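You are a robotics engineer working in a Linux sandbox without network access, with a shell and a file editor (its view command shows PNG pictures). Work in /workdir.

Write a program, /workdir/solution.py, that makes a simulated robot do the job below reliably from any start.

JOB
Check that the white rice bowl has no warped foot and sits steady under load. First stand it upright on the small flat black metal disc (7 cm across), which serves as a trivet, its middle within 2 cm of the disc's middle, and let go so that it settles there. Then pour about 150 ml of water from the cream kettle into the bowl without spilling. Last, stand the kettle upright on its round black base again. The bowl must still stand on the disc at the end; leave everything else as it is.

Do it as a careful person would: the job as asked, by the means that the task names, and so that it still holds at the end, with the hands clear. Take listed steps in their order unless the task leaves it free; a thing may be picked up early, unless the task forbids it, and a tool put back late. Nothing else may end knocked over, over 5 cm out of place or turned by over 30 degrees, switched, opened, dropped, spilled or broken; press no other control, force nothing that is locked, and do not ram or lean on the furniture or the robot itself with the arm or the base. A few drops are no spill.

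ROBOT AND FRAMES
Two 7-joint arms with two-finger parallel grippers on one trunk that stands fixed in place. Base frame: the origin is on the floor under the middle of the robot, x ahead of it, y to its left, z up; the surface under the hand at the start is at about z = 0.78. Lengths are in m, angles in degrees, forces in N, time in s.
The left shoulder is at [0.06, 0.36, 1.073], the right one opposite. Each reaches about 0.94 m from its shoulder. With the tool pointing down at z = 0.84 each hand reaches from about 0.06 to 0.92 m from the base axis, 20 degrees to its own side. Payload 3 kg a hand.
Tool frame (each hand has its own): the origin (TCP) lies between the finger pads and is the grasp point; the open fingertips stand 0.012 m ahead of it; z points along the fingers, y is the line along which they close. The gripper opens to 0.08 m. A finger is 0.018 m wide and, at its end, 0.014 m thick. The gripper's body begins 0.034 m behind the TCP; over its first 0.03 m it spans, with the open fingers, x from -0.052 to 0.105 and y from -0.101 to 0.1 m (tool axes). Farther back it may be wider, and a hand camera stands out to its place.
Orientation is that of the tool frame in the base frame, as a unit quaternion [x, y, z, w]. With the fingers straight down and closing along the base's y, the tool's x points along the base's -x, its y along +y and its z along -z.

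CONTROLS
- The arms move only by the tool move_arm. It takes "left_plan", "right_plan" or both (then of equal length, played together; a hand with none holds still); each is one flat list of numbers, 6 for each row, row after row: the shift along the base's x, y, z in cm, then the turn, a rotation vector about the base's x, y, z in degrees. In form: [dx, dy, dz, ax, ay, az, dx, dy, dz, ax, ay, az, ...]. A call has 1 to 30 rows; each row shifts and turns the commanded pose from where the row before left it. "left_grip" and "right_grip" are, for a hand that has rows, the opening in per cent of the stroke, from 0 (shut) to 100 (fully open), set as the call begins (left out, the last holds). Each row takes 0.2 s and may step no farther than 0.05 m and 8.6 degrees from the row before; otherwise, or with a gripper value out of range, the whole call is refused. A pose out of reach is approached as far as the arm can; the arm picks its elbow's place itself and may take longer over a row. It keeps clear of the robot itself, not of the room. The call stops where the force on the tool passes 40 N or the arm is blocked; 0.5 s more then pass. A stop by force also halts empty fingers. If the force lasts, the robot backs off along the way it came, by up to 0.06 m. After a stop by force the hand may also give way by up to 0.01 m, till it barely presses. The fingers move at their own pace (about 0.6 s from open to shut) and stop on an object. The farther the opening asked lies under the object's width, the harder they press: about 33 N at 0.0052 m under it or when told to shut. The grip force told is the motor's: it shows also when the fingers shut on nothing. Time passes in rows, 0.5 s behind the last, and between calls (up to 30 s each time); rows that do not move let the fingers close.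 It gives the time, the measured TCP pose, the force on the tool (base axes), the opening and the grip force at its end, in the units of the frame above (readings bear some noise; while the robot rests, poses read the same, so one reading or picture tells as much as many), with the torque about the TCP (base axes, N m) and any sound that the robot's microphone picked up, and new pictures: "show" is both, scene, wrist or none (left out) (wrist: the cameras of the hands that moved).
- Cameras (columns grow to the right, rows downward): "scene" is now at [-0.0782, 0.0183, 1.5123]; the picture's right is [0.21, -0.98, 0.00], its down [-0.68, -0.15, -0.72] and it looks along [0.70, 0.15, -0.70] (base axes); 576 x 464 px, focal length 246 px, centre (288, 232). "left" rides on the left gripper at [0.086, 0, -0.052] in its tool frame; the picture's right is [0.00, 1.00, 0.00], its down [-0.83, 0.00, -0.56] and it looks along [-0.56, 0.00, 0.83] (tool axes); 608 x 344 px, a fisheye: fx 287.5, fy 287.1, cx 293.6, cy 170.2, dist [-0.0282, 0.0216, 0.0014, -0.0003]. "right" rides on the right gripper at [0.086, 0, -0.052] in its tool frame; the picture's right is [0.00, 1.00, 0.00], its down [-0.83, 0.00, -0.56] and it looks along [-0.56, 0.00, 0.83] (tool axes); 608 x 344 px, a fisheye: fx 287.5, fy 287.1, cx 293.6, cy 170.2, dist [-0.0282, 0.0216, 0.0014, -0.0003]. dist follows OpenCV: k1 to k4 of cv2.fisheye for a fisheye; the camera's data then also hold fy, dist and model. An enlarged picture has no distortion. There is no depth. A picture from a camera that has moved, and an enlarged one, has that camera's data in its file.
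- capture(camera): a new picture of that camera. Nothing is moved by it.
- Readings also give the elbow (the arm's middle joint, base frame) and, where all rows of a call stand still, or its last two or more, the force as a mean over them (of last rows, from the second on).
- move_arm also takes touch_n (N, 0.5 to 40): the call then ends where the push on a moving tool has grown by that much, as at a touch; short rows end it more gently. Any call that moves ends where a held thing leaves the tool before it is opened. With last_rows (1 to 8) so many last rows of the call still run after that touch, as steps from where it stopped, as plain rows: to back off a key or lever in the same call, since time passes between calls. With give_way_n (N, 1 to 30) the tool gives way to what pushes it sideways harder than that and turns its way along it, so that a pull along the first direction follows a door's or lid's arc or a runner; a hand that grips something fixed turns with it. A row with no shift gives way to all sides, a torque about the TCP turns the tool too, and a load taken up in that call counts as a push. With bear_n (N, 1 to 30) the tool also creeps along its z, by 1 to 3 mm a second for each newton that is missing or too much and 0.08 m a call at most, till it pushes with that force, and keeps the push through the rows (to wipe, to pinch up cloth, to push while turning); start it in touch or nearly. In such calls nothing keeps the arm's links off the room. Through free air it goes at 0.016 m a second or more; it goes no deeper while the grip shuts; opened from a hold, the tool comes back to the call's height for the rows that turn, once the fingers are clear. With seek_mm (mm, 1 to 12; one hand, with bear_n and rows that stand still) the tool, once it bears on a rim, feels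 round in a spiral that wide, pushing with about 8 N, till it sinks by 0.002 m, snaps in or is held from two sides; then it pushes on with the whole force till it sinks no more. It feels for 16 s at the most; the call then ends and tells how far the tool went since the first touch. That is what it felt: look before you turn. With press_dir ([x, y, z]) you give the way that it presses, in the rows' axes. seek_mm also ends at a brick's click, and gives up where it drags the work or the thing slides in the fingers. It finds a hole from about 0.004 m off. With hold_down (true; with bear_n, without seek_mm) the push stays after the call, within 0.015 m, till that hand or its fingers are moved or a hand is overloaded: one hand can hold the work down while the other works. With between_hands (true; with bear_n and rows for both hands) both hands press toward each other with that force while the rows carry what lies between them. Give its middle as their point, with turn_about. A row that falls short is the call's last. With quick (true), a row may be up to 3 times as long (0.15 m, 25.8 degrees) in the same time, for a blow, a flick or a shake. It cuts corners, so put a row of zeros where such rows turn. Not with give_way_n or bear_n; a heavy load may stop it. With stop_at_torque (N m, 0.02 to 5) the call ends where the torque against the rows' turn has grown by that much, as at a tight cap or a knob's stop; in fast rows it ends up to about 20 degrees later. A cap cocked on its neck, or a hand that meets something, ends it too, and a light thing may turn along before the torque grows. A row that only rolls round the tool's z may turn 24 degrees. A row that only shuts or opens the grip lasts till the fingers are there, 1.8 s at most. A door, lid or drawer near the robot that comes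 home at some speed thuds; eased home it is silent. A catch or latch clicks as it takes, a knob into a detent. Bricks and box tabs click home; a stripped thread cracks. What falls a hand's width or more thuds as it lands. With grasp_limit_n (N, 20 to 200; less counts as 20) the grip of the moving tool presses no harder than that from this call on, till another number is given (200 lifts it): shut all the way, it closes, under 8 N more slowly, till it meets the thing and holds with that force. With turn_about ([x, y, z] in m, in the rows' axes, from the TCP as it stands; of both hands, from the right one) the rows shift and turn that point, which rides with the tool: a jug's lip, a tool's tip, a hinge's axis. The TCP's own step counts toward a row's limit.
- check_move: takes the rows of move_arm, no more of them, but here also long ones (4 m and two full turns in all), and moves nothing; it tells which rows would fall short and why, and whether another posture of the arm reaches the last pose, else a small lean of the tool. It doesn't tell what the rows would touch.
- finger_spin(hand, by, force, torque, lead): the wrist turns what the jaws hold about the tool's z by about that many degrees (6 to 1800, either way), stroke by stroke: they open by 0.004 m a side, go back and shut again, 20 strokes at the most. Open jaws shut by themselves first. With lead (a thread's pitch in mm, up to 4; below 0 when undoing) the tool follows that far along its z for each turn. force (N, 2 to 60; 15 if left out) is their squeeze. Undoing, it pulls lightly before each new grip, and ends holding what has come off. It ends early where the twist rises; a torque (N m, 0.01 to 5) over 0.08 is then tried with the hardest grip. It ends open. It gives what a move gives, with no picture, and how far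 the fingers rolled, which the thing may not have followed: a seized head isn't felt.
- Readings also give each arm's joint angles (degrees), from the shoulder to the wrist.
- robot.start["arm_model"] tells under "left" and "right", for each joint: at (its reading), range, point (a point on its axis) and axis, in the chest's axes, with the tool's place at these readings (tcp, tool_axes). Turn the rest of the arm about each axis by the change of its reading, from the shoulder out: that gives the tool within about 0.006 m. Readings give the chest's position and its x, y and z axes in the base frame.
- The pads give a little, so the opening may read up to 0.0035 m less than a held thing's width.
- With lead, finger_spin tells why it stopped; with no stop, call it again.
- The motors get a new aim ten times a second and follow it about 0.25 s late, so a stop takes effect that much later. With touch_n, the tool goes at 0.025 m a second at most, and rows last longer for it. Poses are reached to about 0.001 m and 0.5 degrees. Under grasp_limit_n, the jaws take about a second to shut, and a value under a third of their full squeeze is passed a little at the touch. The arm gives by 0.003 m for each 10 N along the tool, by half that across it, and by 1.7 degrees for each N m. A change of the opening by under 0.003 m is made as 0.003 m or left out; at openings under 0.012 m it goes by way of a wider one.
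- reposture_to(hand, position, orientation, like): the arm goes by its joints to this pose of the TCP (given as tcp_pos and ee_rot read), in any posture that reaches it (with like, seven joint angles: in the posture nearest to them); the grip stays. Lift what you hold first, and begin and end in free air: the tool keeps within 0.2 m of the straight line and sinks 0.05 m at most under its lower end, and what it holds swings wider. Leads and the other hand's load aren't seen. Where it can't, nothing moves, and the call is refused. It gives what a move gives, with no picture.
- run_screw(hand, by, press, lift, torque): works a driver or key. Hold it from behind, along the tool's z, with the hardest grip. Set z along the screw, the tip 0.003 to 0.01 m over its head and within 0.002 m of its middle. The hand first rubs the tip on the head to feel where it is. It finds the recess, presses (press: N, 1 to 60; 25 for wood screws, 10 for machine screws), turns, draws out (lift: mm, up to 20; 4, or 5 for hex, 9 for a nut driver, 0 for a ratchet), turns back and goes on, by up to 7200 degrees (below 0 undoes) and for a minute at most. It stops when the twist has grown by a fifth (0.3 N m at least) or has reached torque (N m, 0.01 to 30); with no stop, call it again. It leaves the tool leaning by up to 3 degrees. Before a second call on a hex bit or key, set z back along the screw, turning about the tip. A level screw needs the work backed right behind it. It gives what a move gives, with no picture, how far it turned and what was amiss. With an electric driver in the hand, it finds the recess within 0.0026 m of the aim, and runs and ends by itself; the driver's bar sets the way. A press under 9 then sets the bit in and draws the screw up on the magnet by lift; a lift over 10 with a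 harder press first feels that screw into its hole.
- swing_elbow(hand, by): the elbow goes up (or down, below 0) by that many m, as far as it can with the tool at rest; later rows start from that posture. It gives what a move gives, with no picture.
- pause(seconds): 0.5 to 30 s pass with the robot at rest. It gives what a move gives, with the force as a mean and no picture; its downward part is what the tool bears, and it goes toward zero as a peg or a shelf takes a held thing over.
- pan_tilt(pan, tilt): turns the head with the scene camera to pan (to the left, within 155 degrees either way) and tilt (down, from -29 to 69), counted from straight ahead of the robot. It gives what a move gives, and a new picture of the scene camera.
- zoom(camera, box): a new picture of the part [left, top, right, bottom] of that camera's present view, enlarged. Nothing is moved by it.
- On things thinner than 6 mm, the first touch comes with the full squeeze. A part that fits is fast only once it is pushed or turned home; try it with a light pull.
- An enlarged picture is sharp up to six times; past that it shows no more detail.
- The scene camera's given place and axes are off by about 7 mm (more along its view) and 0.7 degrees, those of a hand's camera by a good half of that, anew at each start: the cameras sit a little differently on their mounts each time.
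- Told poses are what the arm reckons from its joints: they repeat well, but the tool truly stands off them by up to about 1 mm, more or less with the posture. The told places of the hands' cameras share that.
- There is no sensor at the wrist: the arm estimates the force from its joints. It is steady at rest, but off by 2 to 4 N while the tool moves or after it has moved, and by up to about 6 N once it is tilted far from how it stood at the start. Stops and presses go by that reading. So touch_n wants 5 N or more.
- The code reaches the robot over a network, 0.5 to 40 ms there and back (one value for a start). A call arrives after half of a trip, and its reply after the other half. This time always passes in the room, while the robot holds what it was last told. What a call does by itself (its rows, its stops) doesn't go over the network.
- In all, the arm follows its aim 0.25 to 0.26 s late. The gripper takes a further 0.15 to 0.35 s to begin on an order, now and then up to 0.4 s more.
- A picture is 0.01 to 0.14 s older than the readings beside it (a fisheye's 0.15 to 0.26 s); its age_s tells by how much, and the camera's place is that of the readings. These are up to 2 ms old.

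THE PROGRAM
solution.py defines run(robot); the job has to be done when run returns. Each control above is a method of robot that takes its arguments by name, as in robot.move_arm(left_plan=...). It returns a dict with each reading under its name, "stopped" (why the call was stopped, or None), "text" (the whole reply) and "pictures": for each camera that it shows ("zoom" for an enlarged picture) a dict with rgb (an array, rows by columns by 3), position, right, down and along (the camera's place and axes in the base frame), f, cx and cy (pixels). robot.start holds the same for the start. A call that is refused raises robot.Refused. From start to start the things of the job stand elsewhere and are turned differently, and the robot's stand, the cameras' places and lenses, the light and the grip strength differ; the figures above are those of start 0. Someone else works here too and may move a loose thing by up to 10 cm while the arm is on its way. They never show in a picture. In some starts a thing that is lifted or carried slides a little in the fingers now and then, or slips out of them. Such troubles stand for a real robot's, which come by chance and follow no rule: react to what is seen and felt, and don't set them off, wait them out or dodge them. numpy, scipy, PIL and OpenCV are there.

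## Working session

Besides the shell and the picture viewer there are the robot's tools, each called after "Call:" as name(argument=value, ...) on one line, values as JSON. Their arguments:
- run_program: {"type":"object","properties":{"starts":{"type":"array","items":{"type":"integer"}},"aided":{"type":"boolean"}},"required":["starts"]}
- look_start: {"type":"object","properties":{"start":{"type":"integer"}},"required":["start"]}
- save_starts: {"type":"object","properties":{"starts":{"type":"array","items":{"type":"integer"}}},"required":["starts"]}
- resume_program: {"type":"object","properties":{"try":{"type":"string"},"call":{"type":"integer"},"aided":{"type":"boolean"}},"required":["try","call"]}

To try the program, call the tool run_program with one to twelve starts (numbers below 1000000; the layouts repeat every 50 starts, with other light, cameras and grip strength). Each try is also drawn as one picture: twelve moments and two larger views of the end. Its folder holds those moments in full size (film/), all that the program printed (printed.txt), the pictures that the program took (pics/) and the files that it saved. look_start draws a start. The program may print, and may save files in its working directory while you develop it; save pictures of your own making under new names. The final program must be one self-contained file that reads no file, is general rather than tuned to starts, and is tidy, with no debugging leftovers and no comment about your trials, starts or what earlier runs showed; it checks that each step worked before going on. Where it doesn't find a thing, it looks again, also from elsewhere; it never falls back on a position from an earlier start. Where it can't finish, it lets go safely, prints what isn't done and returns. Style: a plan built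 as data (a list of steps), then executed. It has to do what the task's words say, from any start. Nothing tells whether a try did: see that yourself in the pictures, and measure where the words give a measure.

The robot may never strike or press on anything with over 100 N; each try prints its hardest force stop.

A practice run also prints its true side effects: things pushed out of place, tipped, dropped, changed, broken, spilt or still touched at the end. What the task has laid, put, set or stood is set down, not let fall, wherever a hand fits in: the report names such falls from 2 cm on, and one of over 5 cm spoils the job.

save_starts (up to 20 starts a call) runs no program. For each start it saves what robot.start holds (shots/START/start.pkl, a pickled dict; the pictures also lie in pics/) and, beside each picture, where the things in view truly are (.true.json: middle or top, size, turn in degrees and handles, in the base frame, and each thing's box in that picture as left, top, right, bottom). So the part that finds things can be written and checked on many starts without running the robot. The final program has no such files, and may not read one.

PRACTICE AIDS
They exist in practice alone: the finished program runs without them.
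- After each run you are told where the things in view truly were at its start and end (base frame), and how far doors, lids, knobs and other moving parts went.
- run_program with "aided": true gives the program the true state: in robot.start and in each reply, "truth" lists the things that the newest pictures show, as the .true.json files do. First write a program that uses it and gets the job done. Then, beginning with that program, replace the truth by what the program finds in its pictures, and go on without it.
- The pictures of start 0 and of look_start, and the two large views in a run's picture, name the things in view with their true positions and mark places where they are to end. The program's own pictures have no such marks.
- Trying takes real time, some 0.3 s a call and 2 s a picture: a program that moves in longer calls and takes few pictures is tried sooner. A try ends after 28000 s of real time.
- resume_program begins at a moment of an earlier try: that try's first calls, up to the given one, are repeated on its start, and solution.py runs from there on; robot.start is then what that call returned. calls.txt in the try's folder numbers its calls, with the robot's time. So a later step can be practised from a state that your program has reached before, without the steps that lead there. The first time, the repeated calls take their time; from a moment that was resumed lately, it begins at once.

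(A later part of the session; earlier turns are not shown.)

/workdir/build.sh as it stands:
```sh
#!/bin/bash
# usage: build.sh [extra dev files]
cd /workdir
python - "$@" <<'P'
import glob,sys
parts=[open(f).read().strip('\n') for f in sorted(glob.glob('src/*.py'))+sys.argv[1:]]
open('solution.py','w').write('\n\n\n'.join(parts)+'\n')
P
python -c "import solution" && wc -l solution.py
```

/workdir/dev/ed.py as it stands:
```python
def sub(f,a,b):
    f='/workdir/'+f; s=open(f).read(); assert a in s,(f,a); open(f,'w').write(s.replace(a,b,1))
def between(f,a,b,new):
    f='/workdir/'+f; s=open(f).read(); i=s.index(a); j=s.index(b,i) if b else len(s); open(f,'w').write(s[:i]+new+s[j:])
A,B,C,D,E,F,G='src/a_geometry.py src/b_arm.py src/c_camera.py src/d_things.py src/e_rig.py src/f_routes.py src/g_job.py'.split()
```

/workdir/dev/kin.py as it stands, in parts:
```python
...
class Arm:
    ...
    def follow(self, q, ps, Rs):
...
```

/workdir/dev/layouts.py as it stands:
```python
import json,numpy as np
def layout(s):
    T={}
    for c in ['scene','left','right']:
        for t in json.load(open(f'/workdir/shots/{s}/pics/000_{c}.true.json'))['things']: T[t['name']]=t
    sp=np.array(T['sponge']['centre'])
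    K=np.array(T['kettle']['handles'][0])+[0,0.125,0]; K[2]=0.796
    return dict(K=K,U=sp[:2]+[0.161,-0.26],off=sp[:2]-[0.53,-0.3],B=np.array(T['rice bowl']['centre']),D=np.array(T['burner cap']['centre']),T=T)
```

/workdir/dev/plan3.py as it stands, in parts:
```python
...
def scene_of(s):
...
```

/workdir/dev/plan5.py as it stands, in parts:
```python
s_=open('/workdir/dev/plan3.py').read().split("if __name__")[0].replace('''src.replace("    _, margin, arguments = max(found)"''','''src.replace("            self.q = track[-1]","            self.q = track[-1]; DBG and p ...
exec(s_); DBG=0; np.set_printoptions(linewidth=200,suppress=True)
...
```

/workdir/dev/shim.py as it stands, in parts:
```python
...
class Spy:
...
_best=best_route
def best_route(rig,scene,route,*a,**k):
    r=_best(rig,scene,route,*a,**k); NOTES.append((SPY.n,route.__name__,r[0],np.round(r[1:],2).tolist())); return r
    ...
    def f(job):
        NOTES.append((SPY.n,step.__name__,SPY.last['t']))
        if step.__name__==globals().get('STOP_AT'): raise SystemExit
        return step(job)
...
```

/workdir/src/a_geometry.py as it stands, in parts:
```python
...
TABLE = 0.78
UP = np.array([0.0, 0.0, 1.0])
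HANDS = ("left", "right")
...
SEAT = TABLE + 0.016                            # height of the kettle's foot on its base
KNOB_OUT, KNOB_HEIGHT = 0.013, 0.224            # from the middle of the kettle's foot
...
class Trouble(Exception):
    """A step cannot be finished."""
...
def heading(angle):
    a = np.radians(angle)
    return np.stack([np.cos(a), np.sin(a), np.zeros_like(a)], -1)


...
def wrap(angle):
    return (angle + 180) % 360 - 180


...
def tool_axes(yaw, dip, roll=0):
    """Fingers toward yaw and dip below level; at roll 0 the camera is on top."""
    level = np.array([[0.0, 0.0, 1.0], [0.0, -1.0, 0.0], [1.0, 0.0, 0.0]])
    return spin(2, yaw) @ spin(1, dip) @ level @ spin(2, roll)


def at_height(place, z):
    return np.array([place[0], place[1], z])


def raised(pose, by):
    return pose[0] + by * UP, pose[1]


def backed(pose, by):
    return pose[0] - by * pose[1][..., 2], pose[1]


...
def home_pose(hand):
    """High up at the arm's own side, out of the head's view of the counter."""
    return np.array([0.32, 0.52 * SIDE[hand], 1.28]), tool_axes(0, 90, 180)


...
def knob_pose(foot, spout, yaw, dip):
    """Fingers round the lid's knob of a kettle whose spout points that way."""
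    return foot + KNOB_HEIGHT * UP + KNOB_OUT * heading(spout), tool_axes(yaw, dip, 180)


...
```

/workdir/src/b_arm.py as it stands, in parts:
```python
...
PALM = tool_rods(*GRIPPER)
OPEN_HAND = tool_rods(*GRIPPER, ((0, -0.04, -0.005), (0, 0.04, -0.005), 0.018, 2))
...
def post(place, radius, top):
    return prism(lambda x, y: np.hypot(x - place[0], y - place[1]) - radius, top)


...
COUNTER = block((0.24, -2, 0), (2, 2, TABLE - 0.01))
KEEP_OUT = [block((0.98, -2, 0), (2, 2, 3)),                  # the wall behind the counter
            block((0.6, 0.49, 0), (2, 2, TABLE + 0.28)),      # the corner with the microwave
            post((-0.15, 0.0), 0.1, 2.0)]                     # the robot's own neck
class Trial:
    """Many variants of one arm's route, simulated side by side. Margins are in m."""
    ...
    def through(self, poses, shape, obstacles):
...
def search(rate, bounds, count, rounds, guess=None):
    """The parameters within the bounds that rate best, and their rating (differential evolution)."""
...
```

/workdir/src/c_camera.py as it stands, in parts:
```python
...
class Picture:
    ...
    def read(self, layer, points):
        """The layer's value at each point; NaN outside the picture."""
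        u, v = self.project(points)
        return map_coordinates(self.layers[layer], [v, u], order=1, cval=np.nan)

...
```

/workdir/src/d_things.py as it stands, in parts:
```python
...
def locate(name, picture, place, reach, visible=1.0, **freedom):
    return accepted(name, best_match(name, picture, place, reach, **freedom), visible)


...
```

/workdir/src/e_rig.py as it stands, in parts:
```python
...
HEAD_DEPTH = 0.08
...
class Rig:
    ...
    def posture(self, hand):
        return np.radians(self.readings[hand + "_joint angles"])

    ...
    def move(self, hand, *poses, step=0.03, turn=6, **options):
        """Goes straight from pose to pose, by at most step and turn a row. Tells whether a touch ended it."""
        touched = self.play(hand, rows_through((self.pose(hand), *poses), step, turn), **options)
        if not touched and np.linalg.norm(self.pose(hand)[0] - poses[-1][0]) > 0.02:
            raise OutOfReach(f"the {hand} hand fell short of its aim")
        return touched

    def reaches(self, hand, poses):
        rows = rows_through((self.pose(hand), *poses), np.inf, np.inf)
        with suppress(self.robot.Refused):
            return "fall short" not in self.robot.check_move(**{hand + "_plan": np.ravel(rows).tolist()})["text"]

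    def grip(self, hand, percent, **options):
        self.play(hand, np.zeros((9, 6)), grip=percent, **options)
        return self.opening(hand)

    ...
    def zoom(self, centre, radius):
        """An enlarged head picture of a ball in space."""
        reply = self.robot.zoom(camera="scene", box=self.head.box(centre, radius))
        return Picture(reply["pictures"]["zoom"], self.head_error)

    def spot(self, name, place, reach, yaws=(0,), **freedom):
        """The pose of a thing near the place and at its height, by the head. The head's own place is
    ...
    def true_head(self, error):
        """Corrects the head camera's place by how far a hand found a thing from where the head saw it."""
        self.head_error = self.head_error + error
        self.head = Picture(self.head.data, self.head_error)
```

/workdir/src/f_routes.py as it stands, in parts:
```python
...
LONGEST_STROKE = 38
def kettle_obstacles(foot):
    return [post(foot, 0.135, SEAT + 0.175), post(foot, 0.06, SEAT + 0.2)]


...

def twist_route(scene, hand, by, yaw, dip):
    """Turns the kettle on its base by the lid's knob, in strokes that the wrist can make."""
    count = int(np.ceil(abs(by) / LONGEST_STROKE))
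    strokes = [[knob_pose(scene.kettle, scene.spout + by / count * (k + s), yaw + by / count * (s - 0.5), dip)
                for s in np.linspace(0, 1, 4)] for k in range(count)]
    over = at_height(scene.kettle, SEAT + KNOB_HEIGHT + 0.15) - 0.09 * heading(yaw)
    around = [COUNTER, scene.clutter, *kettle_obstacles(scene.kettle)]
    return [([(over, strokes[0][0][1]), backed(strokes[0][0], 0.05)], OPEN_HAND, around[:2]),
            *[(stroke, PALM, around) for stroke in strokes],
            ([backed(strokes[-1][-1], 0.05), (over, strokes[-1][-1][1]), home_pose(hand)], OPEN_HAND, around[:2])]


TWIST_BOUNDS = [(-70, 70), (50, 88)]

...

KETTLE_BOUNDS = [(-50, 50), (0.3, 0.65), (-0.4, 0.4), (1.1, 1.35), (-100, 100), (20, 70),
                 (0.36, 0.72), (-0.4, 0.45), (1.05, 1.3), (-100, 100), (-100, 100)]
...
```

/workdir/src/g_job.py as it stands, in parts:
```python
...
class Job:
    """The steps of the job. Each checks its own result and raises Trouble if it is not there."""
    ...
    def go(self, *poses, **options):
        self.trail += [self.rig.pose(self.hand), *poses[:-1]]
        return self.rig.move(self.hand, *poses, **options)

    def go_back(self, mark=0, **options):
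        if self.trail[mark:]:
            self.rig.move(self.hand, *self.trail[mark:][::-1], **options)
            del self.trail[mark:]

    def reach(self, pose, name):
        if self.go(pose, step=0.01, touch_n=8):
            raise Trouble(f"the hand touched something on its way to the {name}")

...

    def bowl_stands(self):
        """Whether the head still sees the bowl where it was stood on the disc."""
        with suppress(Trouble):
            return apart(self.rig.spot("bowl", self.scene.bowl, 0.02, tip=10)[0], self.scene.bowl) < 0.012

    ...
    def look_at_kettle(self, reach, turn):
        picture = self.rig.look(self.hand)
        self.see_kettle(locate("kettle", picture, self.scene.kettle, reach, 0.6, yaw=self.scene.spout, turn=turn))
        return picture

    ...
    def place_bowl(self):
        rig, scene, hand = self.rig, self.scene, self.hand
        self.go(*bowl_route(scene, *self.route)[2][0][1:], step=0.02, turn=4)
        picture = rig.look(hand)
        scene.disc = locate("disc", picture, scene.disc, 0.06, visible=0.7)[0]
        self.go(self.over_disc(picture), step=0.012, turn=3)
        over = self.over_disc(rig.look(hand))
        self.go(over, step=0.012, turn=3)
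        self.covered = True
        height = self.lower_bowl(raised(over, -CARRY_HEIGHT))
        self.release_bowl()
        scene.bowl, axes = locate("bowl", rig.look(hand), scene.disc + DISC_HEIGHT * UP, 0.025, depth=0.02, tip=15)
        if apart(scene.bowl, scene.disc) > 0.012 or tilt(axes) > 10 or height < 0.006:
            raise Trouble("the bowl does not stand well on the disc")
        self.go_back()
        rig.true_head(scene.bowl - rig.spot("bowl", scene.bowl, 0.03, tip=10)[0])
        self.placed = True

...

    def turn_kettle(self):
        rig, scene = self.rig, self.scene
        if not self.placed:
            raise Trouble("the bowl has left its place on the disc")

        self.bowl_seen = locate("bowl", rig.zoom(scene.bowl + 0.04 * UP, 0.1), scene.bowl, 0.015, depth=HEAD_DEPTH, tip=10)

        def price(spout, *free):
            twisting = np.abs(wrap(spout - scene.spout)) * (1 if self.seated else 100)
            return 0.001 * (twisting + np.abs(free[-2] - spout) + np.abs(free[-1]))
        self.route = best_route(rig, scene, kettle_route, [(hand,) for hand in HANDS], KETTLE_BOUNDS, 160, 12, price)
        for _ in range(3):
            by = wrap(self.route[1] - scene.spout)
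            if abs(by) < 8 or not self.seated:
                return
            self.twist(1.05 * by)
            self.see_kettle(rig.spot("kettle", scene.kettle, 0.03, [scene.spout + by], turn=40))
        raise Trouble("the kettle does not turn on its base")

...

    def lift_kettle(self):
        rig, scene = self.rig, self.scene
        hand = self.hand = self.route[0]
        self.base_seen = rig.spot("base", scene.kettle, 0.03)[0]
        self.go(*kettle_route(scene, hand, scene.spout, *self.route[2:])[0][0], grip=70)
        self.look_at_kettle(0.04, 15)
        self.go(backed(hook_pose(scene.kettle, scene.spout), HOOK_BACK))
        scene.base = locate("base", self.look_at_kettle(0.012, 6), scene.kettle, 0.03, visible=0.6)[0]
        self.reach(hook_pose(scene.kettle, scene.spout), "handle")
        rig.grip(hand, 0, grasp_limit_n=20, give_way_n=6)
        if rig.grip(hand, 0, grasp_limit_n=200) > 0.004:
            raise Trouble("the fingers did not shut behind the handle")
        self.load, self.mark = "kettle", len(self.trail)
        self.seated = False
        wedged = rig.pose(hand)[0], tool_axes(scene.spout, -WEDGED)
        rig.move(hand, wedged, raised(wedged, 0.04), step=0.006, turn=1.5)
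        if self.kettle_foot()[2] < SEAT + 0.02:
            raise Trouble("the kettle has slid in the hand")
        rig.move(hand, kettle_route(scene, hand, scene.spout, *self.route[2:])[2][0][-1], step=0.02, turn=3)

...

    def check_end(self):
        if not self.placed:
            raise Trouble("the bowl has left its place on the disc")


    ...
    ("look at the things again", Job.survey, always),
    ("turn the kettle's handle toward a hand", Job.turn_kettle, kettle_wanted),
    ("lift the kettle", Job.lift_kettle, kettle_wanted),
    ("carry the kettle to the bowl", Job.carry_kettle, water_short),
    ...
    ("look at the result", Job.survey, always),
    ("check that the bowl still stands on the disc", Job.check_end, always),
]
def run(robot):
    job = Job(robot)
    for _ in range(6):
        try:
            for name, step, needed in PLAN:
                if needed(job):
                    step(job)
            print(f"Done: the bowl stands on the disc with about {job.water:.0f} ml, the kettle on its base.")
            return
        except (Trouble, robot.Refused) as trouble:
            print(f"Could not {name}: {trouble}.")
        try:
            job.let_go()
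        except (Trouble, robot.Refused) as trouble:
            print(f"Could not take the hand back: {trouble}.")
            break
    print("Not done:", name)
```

```bash
cd /workdir && cat dev/x5.py dev/x6.py; cat runs/031_start121/printed.txt | cut -c1-200 | head -50; cat dev/plan3.py | head -30
```

```text
def run(robot):
    rig=Rig.__new__(Rig); rig.robot=robot; rig.readings=robot.start; h='right'
    print(robot.start['right_joint angles'],robot.start['right_elbow'],rig.pose(h)[0])
    p=rig.pose(h); poses=[backed(p,0.05),raised(backed(p,0.12),0.06),home_pose(h)]
    rows=rows_through((p,*poses),0.03,6); print(len(rows))
    print(robot.check_move(right_plan=np.ravel(rows[:30]).tolist())['text'])
    r=robot.move_arm(right_plan=np.ravel(rows[:30]).tolist())
    print([l for l in r['text'].split('\n') if not l.startswith(('left','chest','head'))], r['stopped'])
def run(robot):
    rig=Rig.__new__(Rig); rig.robot=robot; rig.readings=robot.start; h='right'
    def state():
        rig.play(h,np.zeros((2,6)),show='wrist'); T={t['name']:t for t in rig.readings['truth']}; k=T['kettle']
        return at_height(np.array(k['handles'][0])-0.125*heading(k['yaw']),SEAT),wrap(k['yaw']+180),k['tilt']
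    def trial(name,by,dip=81,off=(0,0,0),turn=4,lift=0,centre=False,yaw=-28):
        foot,sp,_=state()
        arc=[knob_pose(foot+np.array(off)/1000,sp+by*s,yaw+by*(s-0.5),dip) for s in np.linspace(0,1,4)]
        rig.move(h,raised(rig.pose(h),0.008),backed(arc[0],0.012)); rig.move(h,arc[0],step=0.01)
        if centre: rig.grip(h,0,give_way_n=centre)
        o=rig.grip(h,0); f0=np.array(rig.readings[h+'_ft_force']); t0=rig.readings[h+'_wrist_torque'][2]; d=rig.pose(h)[0]-arc[0][0]
        if not centre: d=0*d
        rig.move(h,*[(p+d+lift/1000*UP,R) for p,R in arc[0 if lift else 1:]],turn=turn)
        f=np.array(rig.readings[h+'_ft_force']); t=rig.readings[h+'_wrist_torque'][2]-t0; tl=state()[2]
        rig.grip(h,60); f2,sp2,_=state()
        print('%s at %.0f: %.0f fz %.0f t%s'%(name,sp,wrap(sp2-sp),f[2],tl),end=' | ' if by<0 else '\n')
    for k in [dict(lift=3),dict(lift=3,dip=65),dict(dip=65),dict(lift=3,off=(3,-3,0)),dict(lift=3,dip=65,off=(3,-3,0)),dict(dip=65,off=(3,-3,0)),dict(lift=6,off=(3,-3,0)),dict(lift=6,dip=65,off=(-3,3,0)),dict(lift=3,dip=55,off=(3,-3,0)),dict(lift=3,turn=8,off=(3,-3,0))]:
        trial(str(k),-37,**k); trial('',37,**k)
exact         -37> -13 open 0.0229 f0 [ 1.2 -2.1  0.5] f [0.6 0.5 1.6] tq 0.18 tilt 0 d [0. 0. 0.]
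exact          37>  11 open 0.0229 f0 [ 0.5 -0.2  0.6] f [ 1.5 -1.7 -0.6] tq -0.15 tilt 0 d [0. 0. 0.]
fast          -37> -26 open 0.0229 f0 [0.6 1.  0.8] f [-0.6  2.7  0.9] tq 0.13 tilt 0 d [-0. -0. -0.]
slow           37>  22 open 0.0229 f0 [-0.3  1.2  0.6] f [0.1 0.7 1.4] tq -0.21 tilt 0 d [ 0. -0. -0.]
off x+3       -37> -29 open 0.0229 f0 [-0.6  0.6 -1.4] f [-0.4 -1.1 -0.3] tq 0.25 tilt 0 d [ 0. -0. -0.]
off y-3        37>  13 open 0.0229 f0 [ 1.   0.9 -1. ] f [3.7 2.1 2.8] tq -0.31 tilt 1 d [ 0.  0. -0.]
low           -37> -27 open 0.0229 f0 [-0.4 -0.1  0.4] f [1.1 0.8 1. ] tq 0.19 tilt 0 d [-0. -0.  0.]
high           37>  24 open 0.0229 f0 [ 0.2  1.  -0.2] f [-3.4  0.2 -0.2] tq -0.24 tilt 0 d [ 0.  0. -0.]
lift2         -37> -31 open 0.0229 f0 [ 0.8 -0.1 -1. ] f [ 0.6 -0.7 -0.7] tq 0.08 tilt 0 d [ 0. -0. -0.]
lift5          37>  32 open 0.0229 f0 [0.  1.4 0. ] f [-0.5  1.1 -0.8] tq -0.21 tilt 0 d [-0. -0.  0.]
dip65         -37> -31 open 0.0229 f0 [ 0.4  2.  -1.2] f [ 0.4 -0.5 -1.1] tq 0.39 tilt 0 d [-0.  0. -0.]
centre         37>   9 open 0.0229 f0 [ 1.2  1.6 -0.7] f [4.  1.9 4.3] tq -0.08 tilt 2 d [ 0.4 -1.1 -0.1]
import sys,pickle,time,types; sys.path.insert(0,'/workdir/dev')
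src=''.join(open('/workdir/src/'+f).read()+'\n\n' for f in ('a_geometry.py','b_arm.py','c_camera.py','f_routes.py'))
exec(src.replace("    _, margin, arguments = max(found)","    _, margin, arguments = max(found); print(' ',*['%s%.0f'%(f[2][0][0],1000*f[1]) for f in found],arguments[0][0],np.round([arguments[i] for i in(1,-2,-1)]).tolist(),end='')"))
from layouts import layout
def scene_of(s):
    st=pickle.load(open(f'/workdir/shots/{s}/start.pkl','rb')); L=layout(s)
    arms={h:Arm(st,h) for h in HANDS}; q={}
    for h in HANDS:
        q0=np.radians(st[h+'_joint angles'])[None]; hp=home_pose(h)
        q0=arms[h].glide(q0,(np.array([0.38,st[h+'_tcp_pos'][1],1.28]),hp[1]))[0][-1]; q[h]=arms[h].glide(q0,hp)[0][-1,0]
    rig=types.SimpleNamespace(arms=arms,posture=lambda h:q[h])
    mug=L['T'].get('mug'); mugs=[post(mug['centre'],0.055,0.875)] if mug else []
    mugs.append(block((0.83,L['K'][1]+0.2,0),(2,2,0.875))); mugs.append(post(L['off']+[0.43,0.72],0.11,0.85))
    return rig,L,types.SimpleNamespace(bowl=at_height(L['D'],TABLE+0.016),disc=at_height(L['D'],TABLE),kettle=L['K'],spout=90,urn=L['U'],eye=np.array(st['pictures']['scene']['position']),clutter=lambda p:np.min([m(p) for m in mugs],0))
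def visible(rig,sc,a):
    arm=rig.arms[a[0]]; q=rig.posture(a[0])[None]; out=[]
    for poses,shape,_ in kettle_route(sc,*a):
        for pose in poses:
            q=arm.glide(q,pose)[0][-1]; c,r=arm.balls(q,shape); c=c[0]
            pts=sc.bowl+ring(0.052,0.038,36); v=unit(sc.eye-pts); far=(pts-sc.bowl)[:,:2]@unit((sc.bowl-sc.eye)[:2])>-0.02
            d=np.linalg.norm(np.cross(c[None]-pts[:,None],v[:,None]),axis=-1)
            out.append(((d>r).all(1))[far].mean())
    return np.round(out[-4:],1).tolist()
if __name__=='__main__':
  for s in map(int,sys.argv[1:]):
    rig,L,sc=scene_of(s); t0=time.time()
    print(s,L['D'][:2].round(2),L['K'][:2].round(2),end='')
    try:
        a=best_route(rig,sc,kettle_route,[(h,) for h in HANDS],KETTLE_BOUNDS,160,12,lambda spout,*f:0.001*(abs(wrap(spout-90))+abs(f[-2]-spout)+abs(f[-1])))
        print('',visible(rig,sc,a),end='')
```

```bash
cd /workdir && export OMP_NUM_THREADS=1 && cat > /tmp/e.py <<'E'
exec(open('dev/ed.py').read())
between(F,'def twist_route(','TWIST_BOUNDS','''def stroke_route(scene, spout, by, yaw, dip):
    """Turns the kettle on its base by the lid's knob, lifting a little to ease its foot."""
    over = at_height(scene.kettle, SEAT + KNOB_HEIGHT + 0.15) - 0.14 * heading(yaw), tool_axes(yaw, 82, 180)
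    arc = [raised(knob_pose(scene.kettle, spout + by * s, yaw + by * (s - 0.5), dip), 0.003 * (s > 0))
           for s in np.linspace(0, 1, 4)]
    around = [COUNTER, scene.clutter]
    return [([over, backed(arc[0], 0.05)], OPEN_HAND, around),
            (arc, PALM, around + kettle_obstacles(scene.kettle)),
            ([backed(arc[-1], 0.05), over], OPEN_HAND, around)]


def twist_route(scene, hand, by, yaw, dip):
    """As many strokes as the wrist needs for the whole turn."""
    count = int(abs(by) / LONGEST_STROKE) + 1
    legs = [leg for k in range(count) for leg in stroke_route(scene, scene.spout + k * by / count, by / count, yaw, dip)]
    return legs + [([home_pose(hand)], *legs[-1][1:])]


''')
sub(F,'KETTLE_BOUNDS = [(-50, 50)','KETTLE_BOUNDS = [(-60, 60)')
between(F,'def best_route(',None,'''def best_route(rig, scene, route, choices, bounds, effort=(40, 3), price=lambda *arguments: 0, guess=None):
    """Tries each choice (a hand and fixed arguments), and again while no route has room to spare.
    Returns the arguments of the best route that the arm can follow."""
    found = []
    for least_margin in (0.01, 0.005, 0, -0.01):
        for hand, *fixed in choices:
            other = HANDS[hand == "left"]
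            room = KEEP_OUT + [post(scene.urn, 0.16, TABLE + 0.44), *rig.arms[other].obstacles(rig.posture(other))]

            def rate(*free):
                trial = Trial(rig.arms[hand], rig.posture(hand), len(free[0]))
                for poses, shape, obstacles in route(scene, hand, *fixed, *free):
                    trial.through(poses, shape, room + obstacles)
                return -trial.cost - price(*fixed, *free), trial.margin

            free = search(lambda *x: rate(*x)[0], bounds, *effort, guess)[0]
            arguments = (hand, *fixed, *free)
            if rig.reaches(hand, [pose for leg in route(scene, *arguments) for pose in leg[0]]):
                found.append((*np.ravel(rate(*free[:, None])), arguments))
        if found and max(found)[1] > least_margin:
            return max(found)[2]
    raise Trouble("no free route for either arm")
''')
sub(G,'''rig.true_head(scene.bowl - rig.spot("bowl", scene.bowl, 0.03, tip=10)[0])''','''rig.true_head(scene.bowl - self.bowl_by_head(0.03)[0])''')
sub(G,'''    def bowl_stands(self):''','''    def bowl_by_head(self, reach):
        """The pose of the bowl on the disc, with its distance from its size."""
        picture = self.rig.zoom(self.scene.bowl + 0.04 * UP, 0.1)
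        return locate("bowl", picture, self.scene.bowl, reach, depth=HEAD_DEPTH, tip=10)

    def bowl_stands(self):''')
between(G,'    def turn_kettle(self):','    def lift_kettle(','''    def detour(self, spout, *free):
        """The price of turning the kettle on its base and in the air."""
        twisting = np.abs(wrap(spout - self.scene.spout)) * (1 if self.seated else 100)
        return 0.001 * (twisting + np.abs(free[-2] - spout) + np.abs(free[-1]))

    def plan_pouring(self):
        self.route = best_route(self.rig, self.scene, kettle_route, [(hand,) for hand in HANDS], KETTLE_BOUNDS,
                                (160, 12), self.detour)

    def turn_wanted(self):
        by = wrap(self.route[1] - self.scene.spout)
        return by if abs(by) > 3 and self.seated else 0

    def turn_kettle(self):
        """The knob may slip in the fingers, so the hand looks at the kettle after each stroke."""
        for _ in range(8):
            if not self.turn_wanted():
                return
            self.hand, by, yaw, dip = best_route(self.rig, self.scene, twist_route,
                                                 [(hand, self.turn_wanted()) for hand in HANDS], TWIST_BOUNDS)
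            self.go(stroke_route(self.scene, 0, 0, yaw, dip)[0][0][0], grip=60)
            self.look_at_kettle(0.04, 15)
            for _ in range(int(abs(by) / LONGEST_STROKE) + 2):
                if left := self.turn_wanted():
                    self.stroke(np.clip(1.05 * left + 2 * np.sign(left), -LONGEST_STROKE, LONGEST_STROKE), yaw, dip)
            self.go_back()
        raise Trouble("the kettle does not turn on its base")

    def stroke(self, by, yaw, dip):
        rig, scene, hand = self.rig, self.scene, self.hand
        self.go(stroke_route(scene, scene.spout, by, yaw, dip)[0][0][-1])
        self.look_at_kettle(0.012, 0)
        _, (first, *arc), away = [leg[0] for leg in stroke_route(scene, scene.spout, by, yaw, dip)]
        self.reach(first, "lid's knob")
        if not 0.015 < rig.grip(hand, 0) < 0.03:
            raise Trouble("the fingers missed the lid's knob")
        self.trail[1:] = away[::-1]
        rig.move(hand, *arc, turn=4)
        rig.grip(hand, 60)
        self.go_back(1)
        scene.spout += by / 2
        self.look_at_kettle(0.015, abs(by) / 2 + 8)

''')
sub(G,'''        hand = self.hand = self.route[0]
        self.base_seen''','''        hand = self.hand = self.route[0]
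        self.check_bowl()
        self.route = best_route(rig, scene, kettle_route, [(hand, scene.spout)], KETTLE_BOUNDS[1:], (120, 8),
                                self.detour, self.route[2:])
        self.bowl_seen = self.bowl_by_head(0.015)
        self.base_seen''')
sub(G,'def check_end(self)','def check_bowl(self)')
sub(G,'''    ("turn the kettle's handle toward a hand", Job.turn_kettle, kettle_wanted),
''','''    ("check that the bowl stands on the disc", Job.check_bowl, always),
    ("choose a hand and a way for the kettle", Job.plan_pouring, kettle_wanted),
    ("turn the kettle's handle toward that hand", Job.turn_kettle, kettle_wanted),
    ("look at the kettle again", Job.survey, kettle_wanted),
''')
sub(G,'Job.check_end','Job.check_bowl')
sub(G,'for _ in range(6):','for _ in range(10):')
E
python /tmp/e.py && ./build.sh dev/shim.py && cat > dev/plan4.py <<'E'
exec(open('/workdir/dev/plan3.py').read().split("if __name__")[0].replace('''src.replace("    _, margin, arguments = max(found)"''','''src.replace("XXXX"'''))
_max=max
def max(*a,**k):
    r=_max(*a,**k)
    if len(a)==1 and isinstance(r,tuple): globals()['LM']=' '.join('%s%.0f'%(f[2][0][0],1000*f[1]) for f in a[0])+' ->%s%.0f'%(r[2][0][0],1000*r[1])
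    return r
for s in map(int,sys.argv[1:]):
    rig,L,sc=scene_of(s); rig.reaches=lambda *a:True; t0=time.time(); out='%d %s %s'%(s,L['D'][:2].round(2),L['K'][:2].round(2))
    price=lambda spout,*f:0.001*(abs(wrap(spout-90))+abs(f[-2]-spout)+abs(f[-1]))
    try:
        a=best_route(rig,sc,kettle_route,[(h,) for h in HANDS],KETTLE_BOUNDS,(160,12),price); out+=' K: '+LM+' %.0f'%a[1]
        for d in (-4,4):
            try: best_route(rig,sc,kettle_route,[(a[0],a[1]+d)],KETTLE_BOUNDS[1:],(120,8),price,a[2:]); out+=' '+LM.split()[-1]
            except Trouble: out+=' X'+LM.split()[-1]
        t=best_route(rig,sc,twist_route,[(h,(a[1]-90)) for h in HANDS],TWIST_BOUNDS); out+=' | T: '+LM+str(np.round(t[2:]))
    except Trouble as e: out+=' TROUBLE '+LM
    print(out,'%.0fs'%(time.time()-t0),flush=True)
E
(python dev/plan4.py $(seq 0 2 38) > /tmp/p0.txt &  python dev/plan4.py $(seq 1 2 39) > /tmp/p1.txt; wait); sort -n /tmp/p0.txt /tmp/p1.txt
```

```text
1265 solution.py
Still running in the background as job /tmp/bash_jobs.1000/71a866f67559 (pid 6872).
```

```bash
cat /tmp/bash_jobs.1000/71a866f67559/stdout /tmp/bash_jobs.1000/71a866f67559/stderr
```

```text
1265 solution.py
0 [0.38 0.33] [ 0.79 -0.1 ] K: l21 r18 ->l21 23 ->l21 ->l21 | T: l20 r44 ->r44[24. 79.] 24s
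1 [0.33 0.41] [ 0.79 -0.08] K: l21 r-7 ->l21 25 ->l21 ->l21 | T: l26 r42 ->r42[18. 78.] 26s
2 [0.37 0.13] [ 0.71 -0.09] K: l21 r17 ->l21 -59 ->l21 ->l21 | T: l39 r48 ->r48[-30.  83.] 24s
3 [0.48 0.11] [ 0.79 -0.07] K: l21 r21 ->r21 39 ->r21 ->r21 | T: l31 r41 ->r41[21. 77.] 24s
4 [ 0.38 -0.14] [ 0.79 -0.34] K: l-2 r21 ->r21 -42 ->r21 ->r13 | T: l-9664 r42 ->r42[-66.  79.] 27s
5 [0.43 0.04] [ 0.84 -0.25] K: l19 r6 ->l19 -49 ->l7 X->l-40 | T: l-8810 r39 ->r39[-3. 76.] 44s
6 [0.37 0.04] [ 0.79 -0.2 ] K: l21 r13 ->l21 5 ->l21 ->l21 | T: l-2593 r46 ->r46[-9. 81.] 26s
7 [0.5  0.33] [ 0.84 -0.24] K: l21 r-50 ->l21 -18 ->l21 ->l21 | T: l-8510 r39 ->r39[ 1. 76.] 28s
8 [0.4  0.28] [ 0.88 -0.19] K: l21 r19 ->l21 -14 ->l21 ->l21 | T: l-8839 r24 ->r24[ 9. 64.] 29s
9 [0.36 0.29] [ 0.88 -0.09] K: l21 r0 ->l21 9 ->l21 ->l21 | T: l-5301 r16 ->r16[13. 57.] 27s
10 [ 0.42 -0.04] [ 0.88 -0.19] K: l4 r21 ->r21 -29 ->r16 ->r9 | T: l-8592 r24 ->r24[ 9. 65.] 32s
11 [0.34 0.04] [ 0.79 -0.16] K: l18 r-15 ->l18 10 ->l21 ->l18 | T: l2 r46 ->r46[-3. 81.] 25s
12 [0.37 0.21] [ 0.79 -0.12] K: l21 r21 ->r21 40 ->r21 ->r21 | T: l19 r46 ->r46[14. 81.] 24s
13 [0.54 0.22] [ 0.84 -0.29] K: l-3 r-46 l-3 r-46 l-3 r-43 l-3 r-45 ->l-3 -27 ->l-4 ->l-3 | T: l-10567 r25 ->r25[-43.  68.] 95s
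14 [0.34 0.39] [ 0.83 -0.09] K: l21 r-72 ->l21 19 ->l21 ->l21 | T: l2 r32 ->r32[13. 70.] 22s
15 [0.42 0.01] [ 0.75 -0.19] K: l21 r21 ->r21 31 ->r21 ->r21 | T: l11 r47 ->r47[27. 82.] 25s
16 [0.44 0.17] [ 0.88 -0.14] K: l21 r21 ->l21 -1 ->l21 ->l21 | T: l-6852 r21 ->r21[11. 62.] 24s
17 [0.41 0.19] [ 0.79 -0.19] K: l21 r14 ->l21 6 ->l21 ->l21 | T: l-5458 r46 ->r46[-21.  80.] 28s
18 [ 0.4  -0.12] [ 0.84 -0.26] K: l17 r21 ->r21 -33 ->r21 ->r11 | T: l-9346 r39 ->r39[-12.  76.] 29s
19 [0.44 0.45] [ 0.79 -0.04] K: l21 r-4205 ->l21 32 ->l21 ->l21 | T: l35 r37 ->r37[21. 74.] 28s
20 [0.46 0.32] [ 0.83 -0.14] K: l21 r-864 ->l21 10 ->l21 ->l21 | T: l-5310 r37 ->r37[12. 74.] 27s
21 [ 0.42 -0.15] [ 0.79 -0.27] K: l21 r17 ->l21 -53 ->l16 ->l12 | T: l-7116 r45 ->r45[-50.  81.] 28s
22 [0.41 0.29] [ 0.86 -0.14] K: l21 r13 ->l21 4 ->l21 ->l21 | T: l-5459 r28 ->r28[12. 67.] 29s
23 [0.32 0.22] [ 0.79 -0.13] K: l21 r21 ->r21 39 ->r21 ->r21 | T: l17 r46 ->r46[23. 81.] 24s
24 [0.33 0.32] [ 0.79 -0.01] K: l21 r21 ->l21 36 ->l21 ->l21 | T: l38 r34 ->l38[-32.  70.] 27s
25 [ 0.46 -0.1 ] [ 0.79 -0.3 ] K: l21 r-202 ->l21 -54 ->l13 ->l13 | T: l-8789 r29 ->r29[-65.  75.] 28s
26 [0.38 0.46] [ 0.79 -0.09] K: l21 r-3604 ->l21 24 ->l21 ->l21 | T: l23 r42 ->r42[22. 78.] 27s
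27 [0.46 0.42] [ 0.79 -0.14] K: l21 r-1470 ->l21 16 ->l21 ->l21 | T: l8 r46 ->r46[ 2. 80.] 26s
28 [0.37 0.38] [ 0.79 -0.17] K: l21 r15 ->l21 10 ->l21 ->l21 | T: l-8 r46 ->r46[-22.  80.] 25s
29 [0.48 0.18] [ 0.84 -0.18] K: l21 r19 ->l21 -2 ->l21 ->l21 | T: l-6613 r36 ->r36[10. 74.] 26s
30 [0.41 0.06] [ 0.84 -0.09] K: l21 r-6 ->l21 17 ->l21 ->l21 | T: l-7 r28 ->r28[13. 67.] 25s
31 [0.43 0.34] [ 0.79 -0.12] K: l21 r18 ->l21 20 ->l21 ->l21 | T: l16 r45 ->r45[17. 80.] 23s
32 [0.35 0.31] [ 0.7  -0.19] K: l21 r21 ->r21 40 ->r21 ->r21 | T: l34 r48 ->r48[16. 82.] 25s
33 [ 0.5  -0.15] [ 0.84 -0.28] K: l8 r-7 l6 r-7 ->l6 -50 ->l3 ->l5 | T: l-10000 r27 ->r27[-32.  71.] 51s
34 [0.48 0.38] [ 0.72 -0.14] K: l21 r-173 ->l21 24 ->l21 ->l21 | T: l36 r48 ->r48[12. 82.] 24s
35 [0.36 0.21] [ 0.7  -0.14] K: l21 r21 ->r21 39 ->r21 ->r21 | T: l42 r48 ->r48[24. 82.] 23s
36 [0.48 0.29] [ 0.79 -0.2 ] K: l21 r12 ->l21 4 ->l21 ->l21 | T: l-4779 r46 ->r46[-16.  81.] 25s
37 [ 0.32 -0.12] [ 0.79 -0.25] K: l21 r21 ->l21 -55 ->l21 ->l21 | T: l-6564 r47 ->r47[-35.  82.] 25s
38 [0.37 0.05] [ 0.72 -0.14] K: l21 r21 ->r21 36 ->r21 ->r21 | T: l37 r48 ->r48[14. 82.] 22s
39 [0.44 0.16] [ 0.79 -0.23] K: l21 r-45 ->l21 -56 ->l21 ->l21 | T: l-6196 r47 ->r47[-32.  82.] 28s
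```

Call:
run_program(starts=[121,126,109,105], aided=true)

```text
start 121: the program ran to its end; ended at 340 s after 162 calls; force stops 0; side effects: none; picture: runs/033_start121/film.png
truly, at the start (base frame, m): rice bowl middle [0.638, -0.031, 0.812], turned -56.0 degrees; burner cap middle [0.419, -0.148, 0.788], turned -13.0 degrees; kettle middle [0.79, -0.299, 0.894], turned -90.0 degrees; urn tap lever middle [0.535, -0.56, 0.953], turned to 0.0 degrees (shut 0.0, open 60.0); sponge middle [0.53, -0.3, 0.795]; urn heat dial middle [0.582, -0.5, 0.831], turned to 180.0 degrees (shut 180.0, open 0.0); urn lid middle [0.691, -0.56, 1.187], turned -90.0 degrees; kettle switch middle [0.693, -0.323, 0.818], turned to -0.0 degrees (shut 0.0, open 14.0); tea towel middle [0.371, -0.603, 0.781], its own corners [[0.291, -0.45, 0.782], [0.289, -0.746, 0.781], [0.442, -0.753, 0.781], [0.444, -0.457, 0.782]], 100% lying open; kettle lid middle [0.791, -0.271, 0.995], turned to -0.0 degrees (shut 0.0, open 82.0); urn middle [0.665, -0.56, 0.975], turned -90.0 degrees; tea table right drawer middle [0.416, -0.48, 0.666], slid to 0.0 (shut 0.0, open 0.32)
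truly, at the end (base frame, m): rice bowl middle [0.415, -0.146, 0.828], turned -87.0 degrees; burner cap middle [0.419, -0.148, 0.788], turned -13.0 degrees; kettle middle [0.79, -0.299, 0.894], turned -90.0 degrees; urn lid middle [0.691, -0.56, 1.187], turned -90.0 degrees; urn tap lever middle [0.535, -0.56, 0.953], turned to 0.0 degrees (shut 0.0, open 60.0); microwave power dial middle [0.59, 0.547, 0.974], turned to 180.0 degrees (shut 0.0, open 180.0)
truly, parts that move: urn tap lever turns from 0 (shut) to 60 (open) degrees: 0 at the start, 0 to 0 on the way, 0 at the end; urn heat dial turns from 180 (shut) to 0 (open) degrees: 180 at the start, 180 to 180 on the way, 180 at the end; kettle switch turns from 0 (shut) to 14 (open) degrees: -0 at the start, -0 to -0 on the way, -0 at the end; kettle lid turns from 0 (shut) to 82 (open) degrees: -0 at the start, -0 to -0 on the way, -0 at the end; tea table right drawer slides from 0 (shut) to 320 (open) mm: 0 at the start, 0 to 0 on the way, 0 at the end; microwave power dial turns from 0 (shut) to 180 (open) degrees: 180 at the start, 180 to 180 on the way, 180 at the end
MOVED rice bowl [0.638, -0.031, 0.812] [0.69, -0.056, 0.812] call 13 t 19.6 [0.83 0.14]
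Could not pick up the bowl: the bowl is not where it should be.
Could not turn the kettle's handle toward that hand: no free route for either arm.
Could not turn the kettle's handle toward that hand: no free route for either arm.
Could not turn the kettle's handle toward that hand: no free route for either arm.
Could not turn the kettle's handle toward that hand: no free route for either arm.
Could not turn the kettle's handle toward that hand: no free route for either arm.
Could not turn the kettle's handle toward that hand: no free route for either arm.
Could not turn the kettle's handle toward that hand: no free route for either arm.
Could not turn the kettle's handle toward that hand: no free route for either arm.
Could not turn the kettle's handle toward that hand: no free route for either arm.
Not done: turn the kettle's handle toward that hand
end t 313.5 calls 90

start 126: the program ran to its end; ended at 276 s after 159 calls; force stops 0; side effects: none; picture: runs/033_start126/film.png
truly, at the start (base frame, m): rice bowl middle [0.617, 0.167, 0.812], turned 89.0 degrees; burner cap middle [0.379, 0.462, 0.788], turned -54.0 degrees; kettle middle [0.79, -0.117, 0.894], turned -90.0 degrees; kettle lid middle [0.791, -0.089, 0.995], turned to -0.0 degrees (shut 0.0, open 82.0); kettle switch middle [0.693, -0.141, 0.818], turned to -0.0 degrees (shut 0.0, open 14.0); microwave power dial middle [0.59, 0.547, 0.974], turned to 180.0 degrees (shut 0.0, open 180.0); kettle base middle [0.79, -0.086, 0.791], turned -90.0 degrees; microwave timer dial middle [0.59, 0.547, 0.877], turned to -0.0 degrees (shut 0.0, open 300.0); sponge middle [0.53, -0.3, 0.795]; mug middle [0.713, 0.398, 0.828], turned -80.0 degrees; mug middle [0.851, 0.147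, 0.828], turned -86.0 degrees
truly, at the end (base frame, m): rice bowl middle [0.371, 0.459, 0.828], turned 114.0 degrees; burner cap middle [0.379, 0.462, 0.788], turned -54.0 degrees; kettle middle [0.756, -0.089, 0.894], turned -173.0 degrees; urn lid middle [0.691, -0.56, 1.187], turned -90.0 degrees; urn tap lever middle [0.535, -0.56, 0.953], turned to 0.0 degrees (shut 0.0, open 60.0); microwave power dial middle [0.59, 0.547, 0.974], turned to 180.0 degrees (shut 0.0, open 180.0)
truly, parts that move: kettle lid turns from 0 (shut) to 82 (open) degrees: -0 at the start, -0 to 1.7 on the way, -0 at the end; kettle switch turns from 0 (shut) to 14 (open) degrees: -0 at the start, -0 to -0 on the way, 0 at the end; microwave power dial turns from 0 (shut) to 180 (open) degrees: 180 at the start, 180 to 180 on the way, 180 at the end; microwave timer dial turns from 0 (shut) to 300 (open) degrees: -0 at the start, -0 to -0 on the way, -0 at the end; urn tap lever turns from 0 (shut) to 60 (open) degrees: 0 at the start, 0 to 0 on the way, 0 at the end; lunch box lid turns from 0 (shut) to 105 (open) degrees: -0 at the start, -0 to -0 on the way, -0 at the end; tea table left drawer slides from 0 (shut) to 320 (open) mm: -0 at the start, -0 to -0 on the way, -0 at the end; microwave door turns from 0 (shut) to 100 (open) degrees: 0 at the start, 0 to 0 on the way, 0 at the end
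seat touch [-3.6]; Done: the bowl stands on the disc with about 148 ml, the kettle on its base.
end t 275.4 calls 159

start 109: the program ran to its end; ended at 891 s after 834 calls; force stops 0; side effects: none; picture: runs/033_start109/film.png
truly, at the start (base frame, m): rice bowl middle [0.775, 0.202, 0.812], turned 99.0 degrees; burner cap middle [0.363, 0.291, 0.788], turned 91.0 degrees; kettle middle [0.88, -0.123, 0.894], turned -90.0 degrees; kettle lid middle [0.881, -0.095, 0.995], turned to -0.0 degrees (shut 0.0, open 82.0); kettle switch middle [0.783, -0.147, 0.818], turned to -0.0 degrees (shut 0.0, open 14.0); sponge middle [0.53, -0.25, 0.795]; microwave power dial middle [0.59, 0.597, 0.974], turned to 180.0 degrees (shut 0.0, open 180.0); urn lid middle [0.691, -0.51, 1.187], turned -90.0 degrees; kettle base middle [0.88, -0.092, 0.791], turned -90.0 degrees; microwave timer dial middle [0.59, 0.597, 0.877], turned to -0.0 degrees (shut 0.0, open 300.0); urn tap lever middle [0.535, -0.51, 0.953], turned to 0.0 degrees (shut 0.0, open 60.0); urn heat dial middle [0.582, -0.45, 0.831], turned to 180.0 degrees (shut 180.0, open 0.0)
truly, at the end (base frame, m): rice bowl middle [0.369, 0.291, 0.828], turned 169.0 degrees; burner cap middle [0.363, 0.291, 0.788], turned 90.0 degrees; kettle middle [0.848, -0.094, 0.894], turned -172.0 degrees; urn lid middle [0.691, -0.51, 1.187], turned -90.0 degrees; urn tap lever middle [0.535, -0.51, 0.953], turned to 0.0 degrees (shut 0.0, open 60.0); microwave power dial middle [0.59, 0.597, 0.974], turned to 180.0 degrees (shut 0.0, open 180.0)
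truly, parts that move: kettle lid turns from 0 (shut) to 82 (open) degrees: -0 at the start, -0 to 2.9 on the way, -0 at the end; kettle switch turns from 0 (shut) to 14 (open) degrees: -0 at the start, -0 to -0 on the way, 0 at the end; microwave power dial turns from 0 (shut) to 180 (open) degrees: 180 at the start, 180 to 180 on the way, 180 at the end; microwave timer dial turns from 0 (shut) to 300 (open) degrees: -0 at the start, -0 to -0 on the way, -0 at the end; urn tap lever turns from 0 (shut) to 60 (open) degrees: 0 at the start, 0 to 0 on the way, 0 at the end; urn heat dial turns from 180 (shut) to 0 (open) degrees: 180 at the start, 180 to 180 on the way, 180 at the end
Could not lift the kettle: the hand touched something on its way to the handle.
Could not pour 150 ml into the bowl: only 138 ml are in the bowl.
seat touch [-9.0]; SHORT 228 ["left hand out of reach, approached as far as the arm can: row 1 (row 1: the arm can't take that pose from this posture; short by 0.0 m and 3.0 degrees)"] [[50.9, 60.3, -17.0, 72.9, -119.5, 51.2, -29.7]]
Could not pour 150 ml into the bowl: only 136 ml are in the bowl.
seat touch [-7.4]; seat touch [-9.0]; Done: the bowl stands on the disc with about 143 ml, the kettle on its base.
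end t 890.7 calls 834

start 105: the program ran to its end; ended at 354 s after 159 calls; force stops 0; side effects: none; picture: runs/033_start105/film.png
truly, at the start (base frame, m): rice bowl middle [0.612, 0.222, 0.812], turned 79.0 degrees; burner cap middle [0.433, 0.04, 0.788], turned -162.0 degrees; kettle middle [0.84, -0.279, 0.894], turned -90.0 degrees; mug middle [0.763, 0.236, 0.828], turned -80.0 degrees; sponge middle [0.58, -0.3, 0.795]; kettle lid middle [0.841, -0.251, 0.995], turned to -0.0 degrees (shut 0.0, open 82.0); microwave power dial middle [0.64, 0.547, 0.974], turned to 180.0 degrees (shut 0.0, open 180.0); kettle switch middle [0.743, -0.303, 0.818], turned to -0.0 degrees (shut 0.0, open 14.0); microwave timer dial middle [0.64, 0.547, 0.877], turned to -0.0 degrees (shut 0.0, open 300.0); mug middle [0.899, 0.235, 0.828], turned -92.0 degrees; urn tap lever middle [0.585, -0.56, 0.953], turned to 0.0 degrees (shut 0.0, open 60.0); mug middle [0.896, 0.111, 0.828], turned -103.0 degrees; urn heat dial middle [0.632, -0.5, 0.831], turned to 180.0 degrees (shut 180.0, open 0.0); kettle base middle [0.84, -0.248, 0.791], turned -90.0 degrees
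truly, at the end (base frame, m): rice bowl middle [0.428, 0.048, 0.828], turned 47.0 degrees; burner cap middle [0.433, 0.04, 0.788], turned -162.0 degrees; kettle middle [0.84, -0.279, 0.894], turned -90.0 degrees; urn tap lever middle [0.585, -0.56, 0.953], turned to 0.0 degrees (shut 0.0, open 60.0); urn lid middle [0.741, -0.56, 1.187], turned -90.0 degrees; microwave power dial middle [0.64, 0.547, 0.974], turned to 180.0 degrees (shut 0.0, open 180.0)
truly, parts that move: kettle lid turns from 0 (shut) to 82 (open) degrees: -0 at the start, -0 to -0 on the way, -0 at the end; microwave power dial turns from 0 (shut) to 180 (open) degrees: 180 at the start, 180 to 180 on the way, 180 at the end; kettle switch turns from 0 (shut) to 14 (open) degrees: -0 at the start, -0 to -0 on the way, -0 at the end; microwave timer dial turns from 0 (shut) to 300 (open) degrees: -0 at the start, -0 to -0 on the way, -0 at the end; urn tap lever turns from 0 (shut) to 60 (open) degrees: 0 at the start, 0 to 0 on the way, 0 at the end; urn heat dial turns from 180 (shut) to 0 (open) degrees: 180 at the start, 180 to 180 on the way, 180 at the end; lunch box lid turns from 0 (shut) to 105 (open) degrees: -0 at the start, -0 to -0 on the way, -0 at the end
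Could not turn the kettle's handle toward that hand: no free route for either arm.
Could not turn the kettle's handle toward that hand: no free route for either arm.
Could not turn the kettle's handle toward that hand: no free route for either arm.
Could not turn the kettle's handle toward that hand: no free route for either arm.
Could not turn the kettle's handle toward that hand: no free route for either arm.
Could not turn the kettle's handle toward that hand: no free route for either arm.
Could not turn the kettle's handle toward that hand: no free route for either arm.
Could not turn the kettle's handle toward that hand: no free route for either arm.
Could not turn the kettle's handle toward that hand: no free route for either arm.
Could not turn the kettle's handle toward that hand: no free route for either arm.
Not done: turn the kettle's handle toward that hand
end t 327.1 calls 79
```

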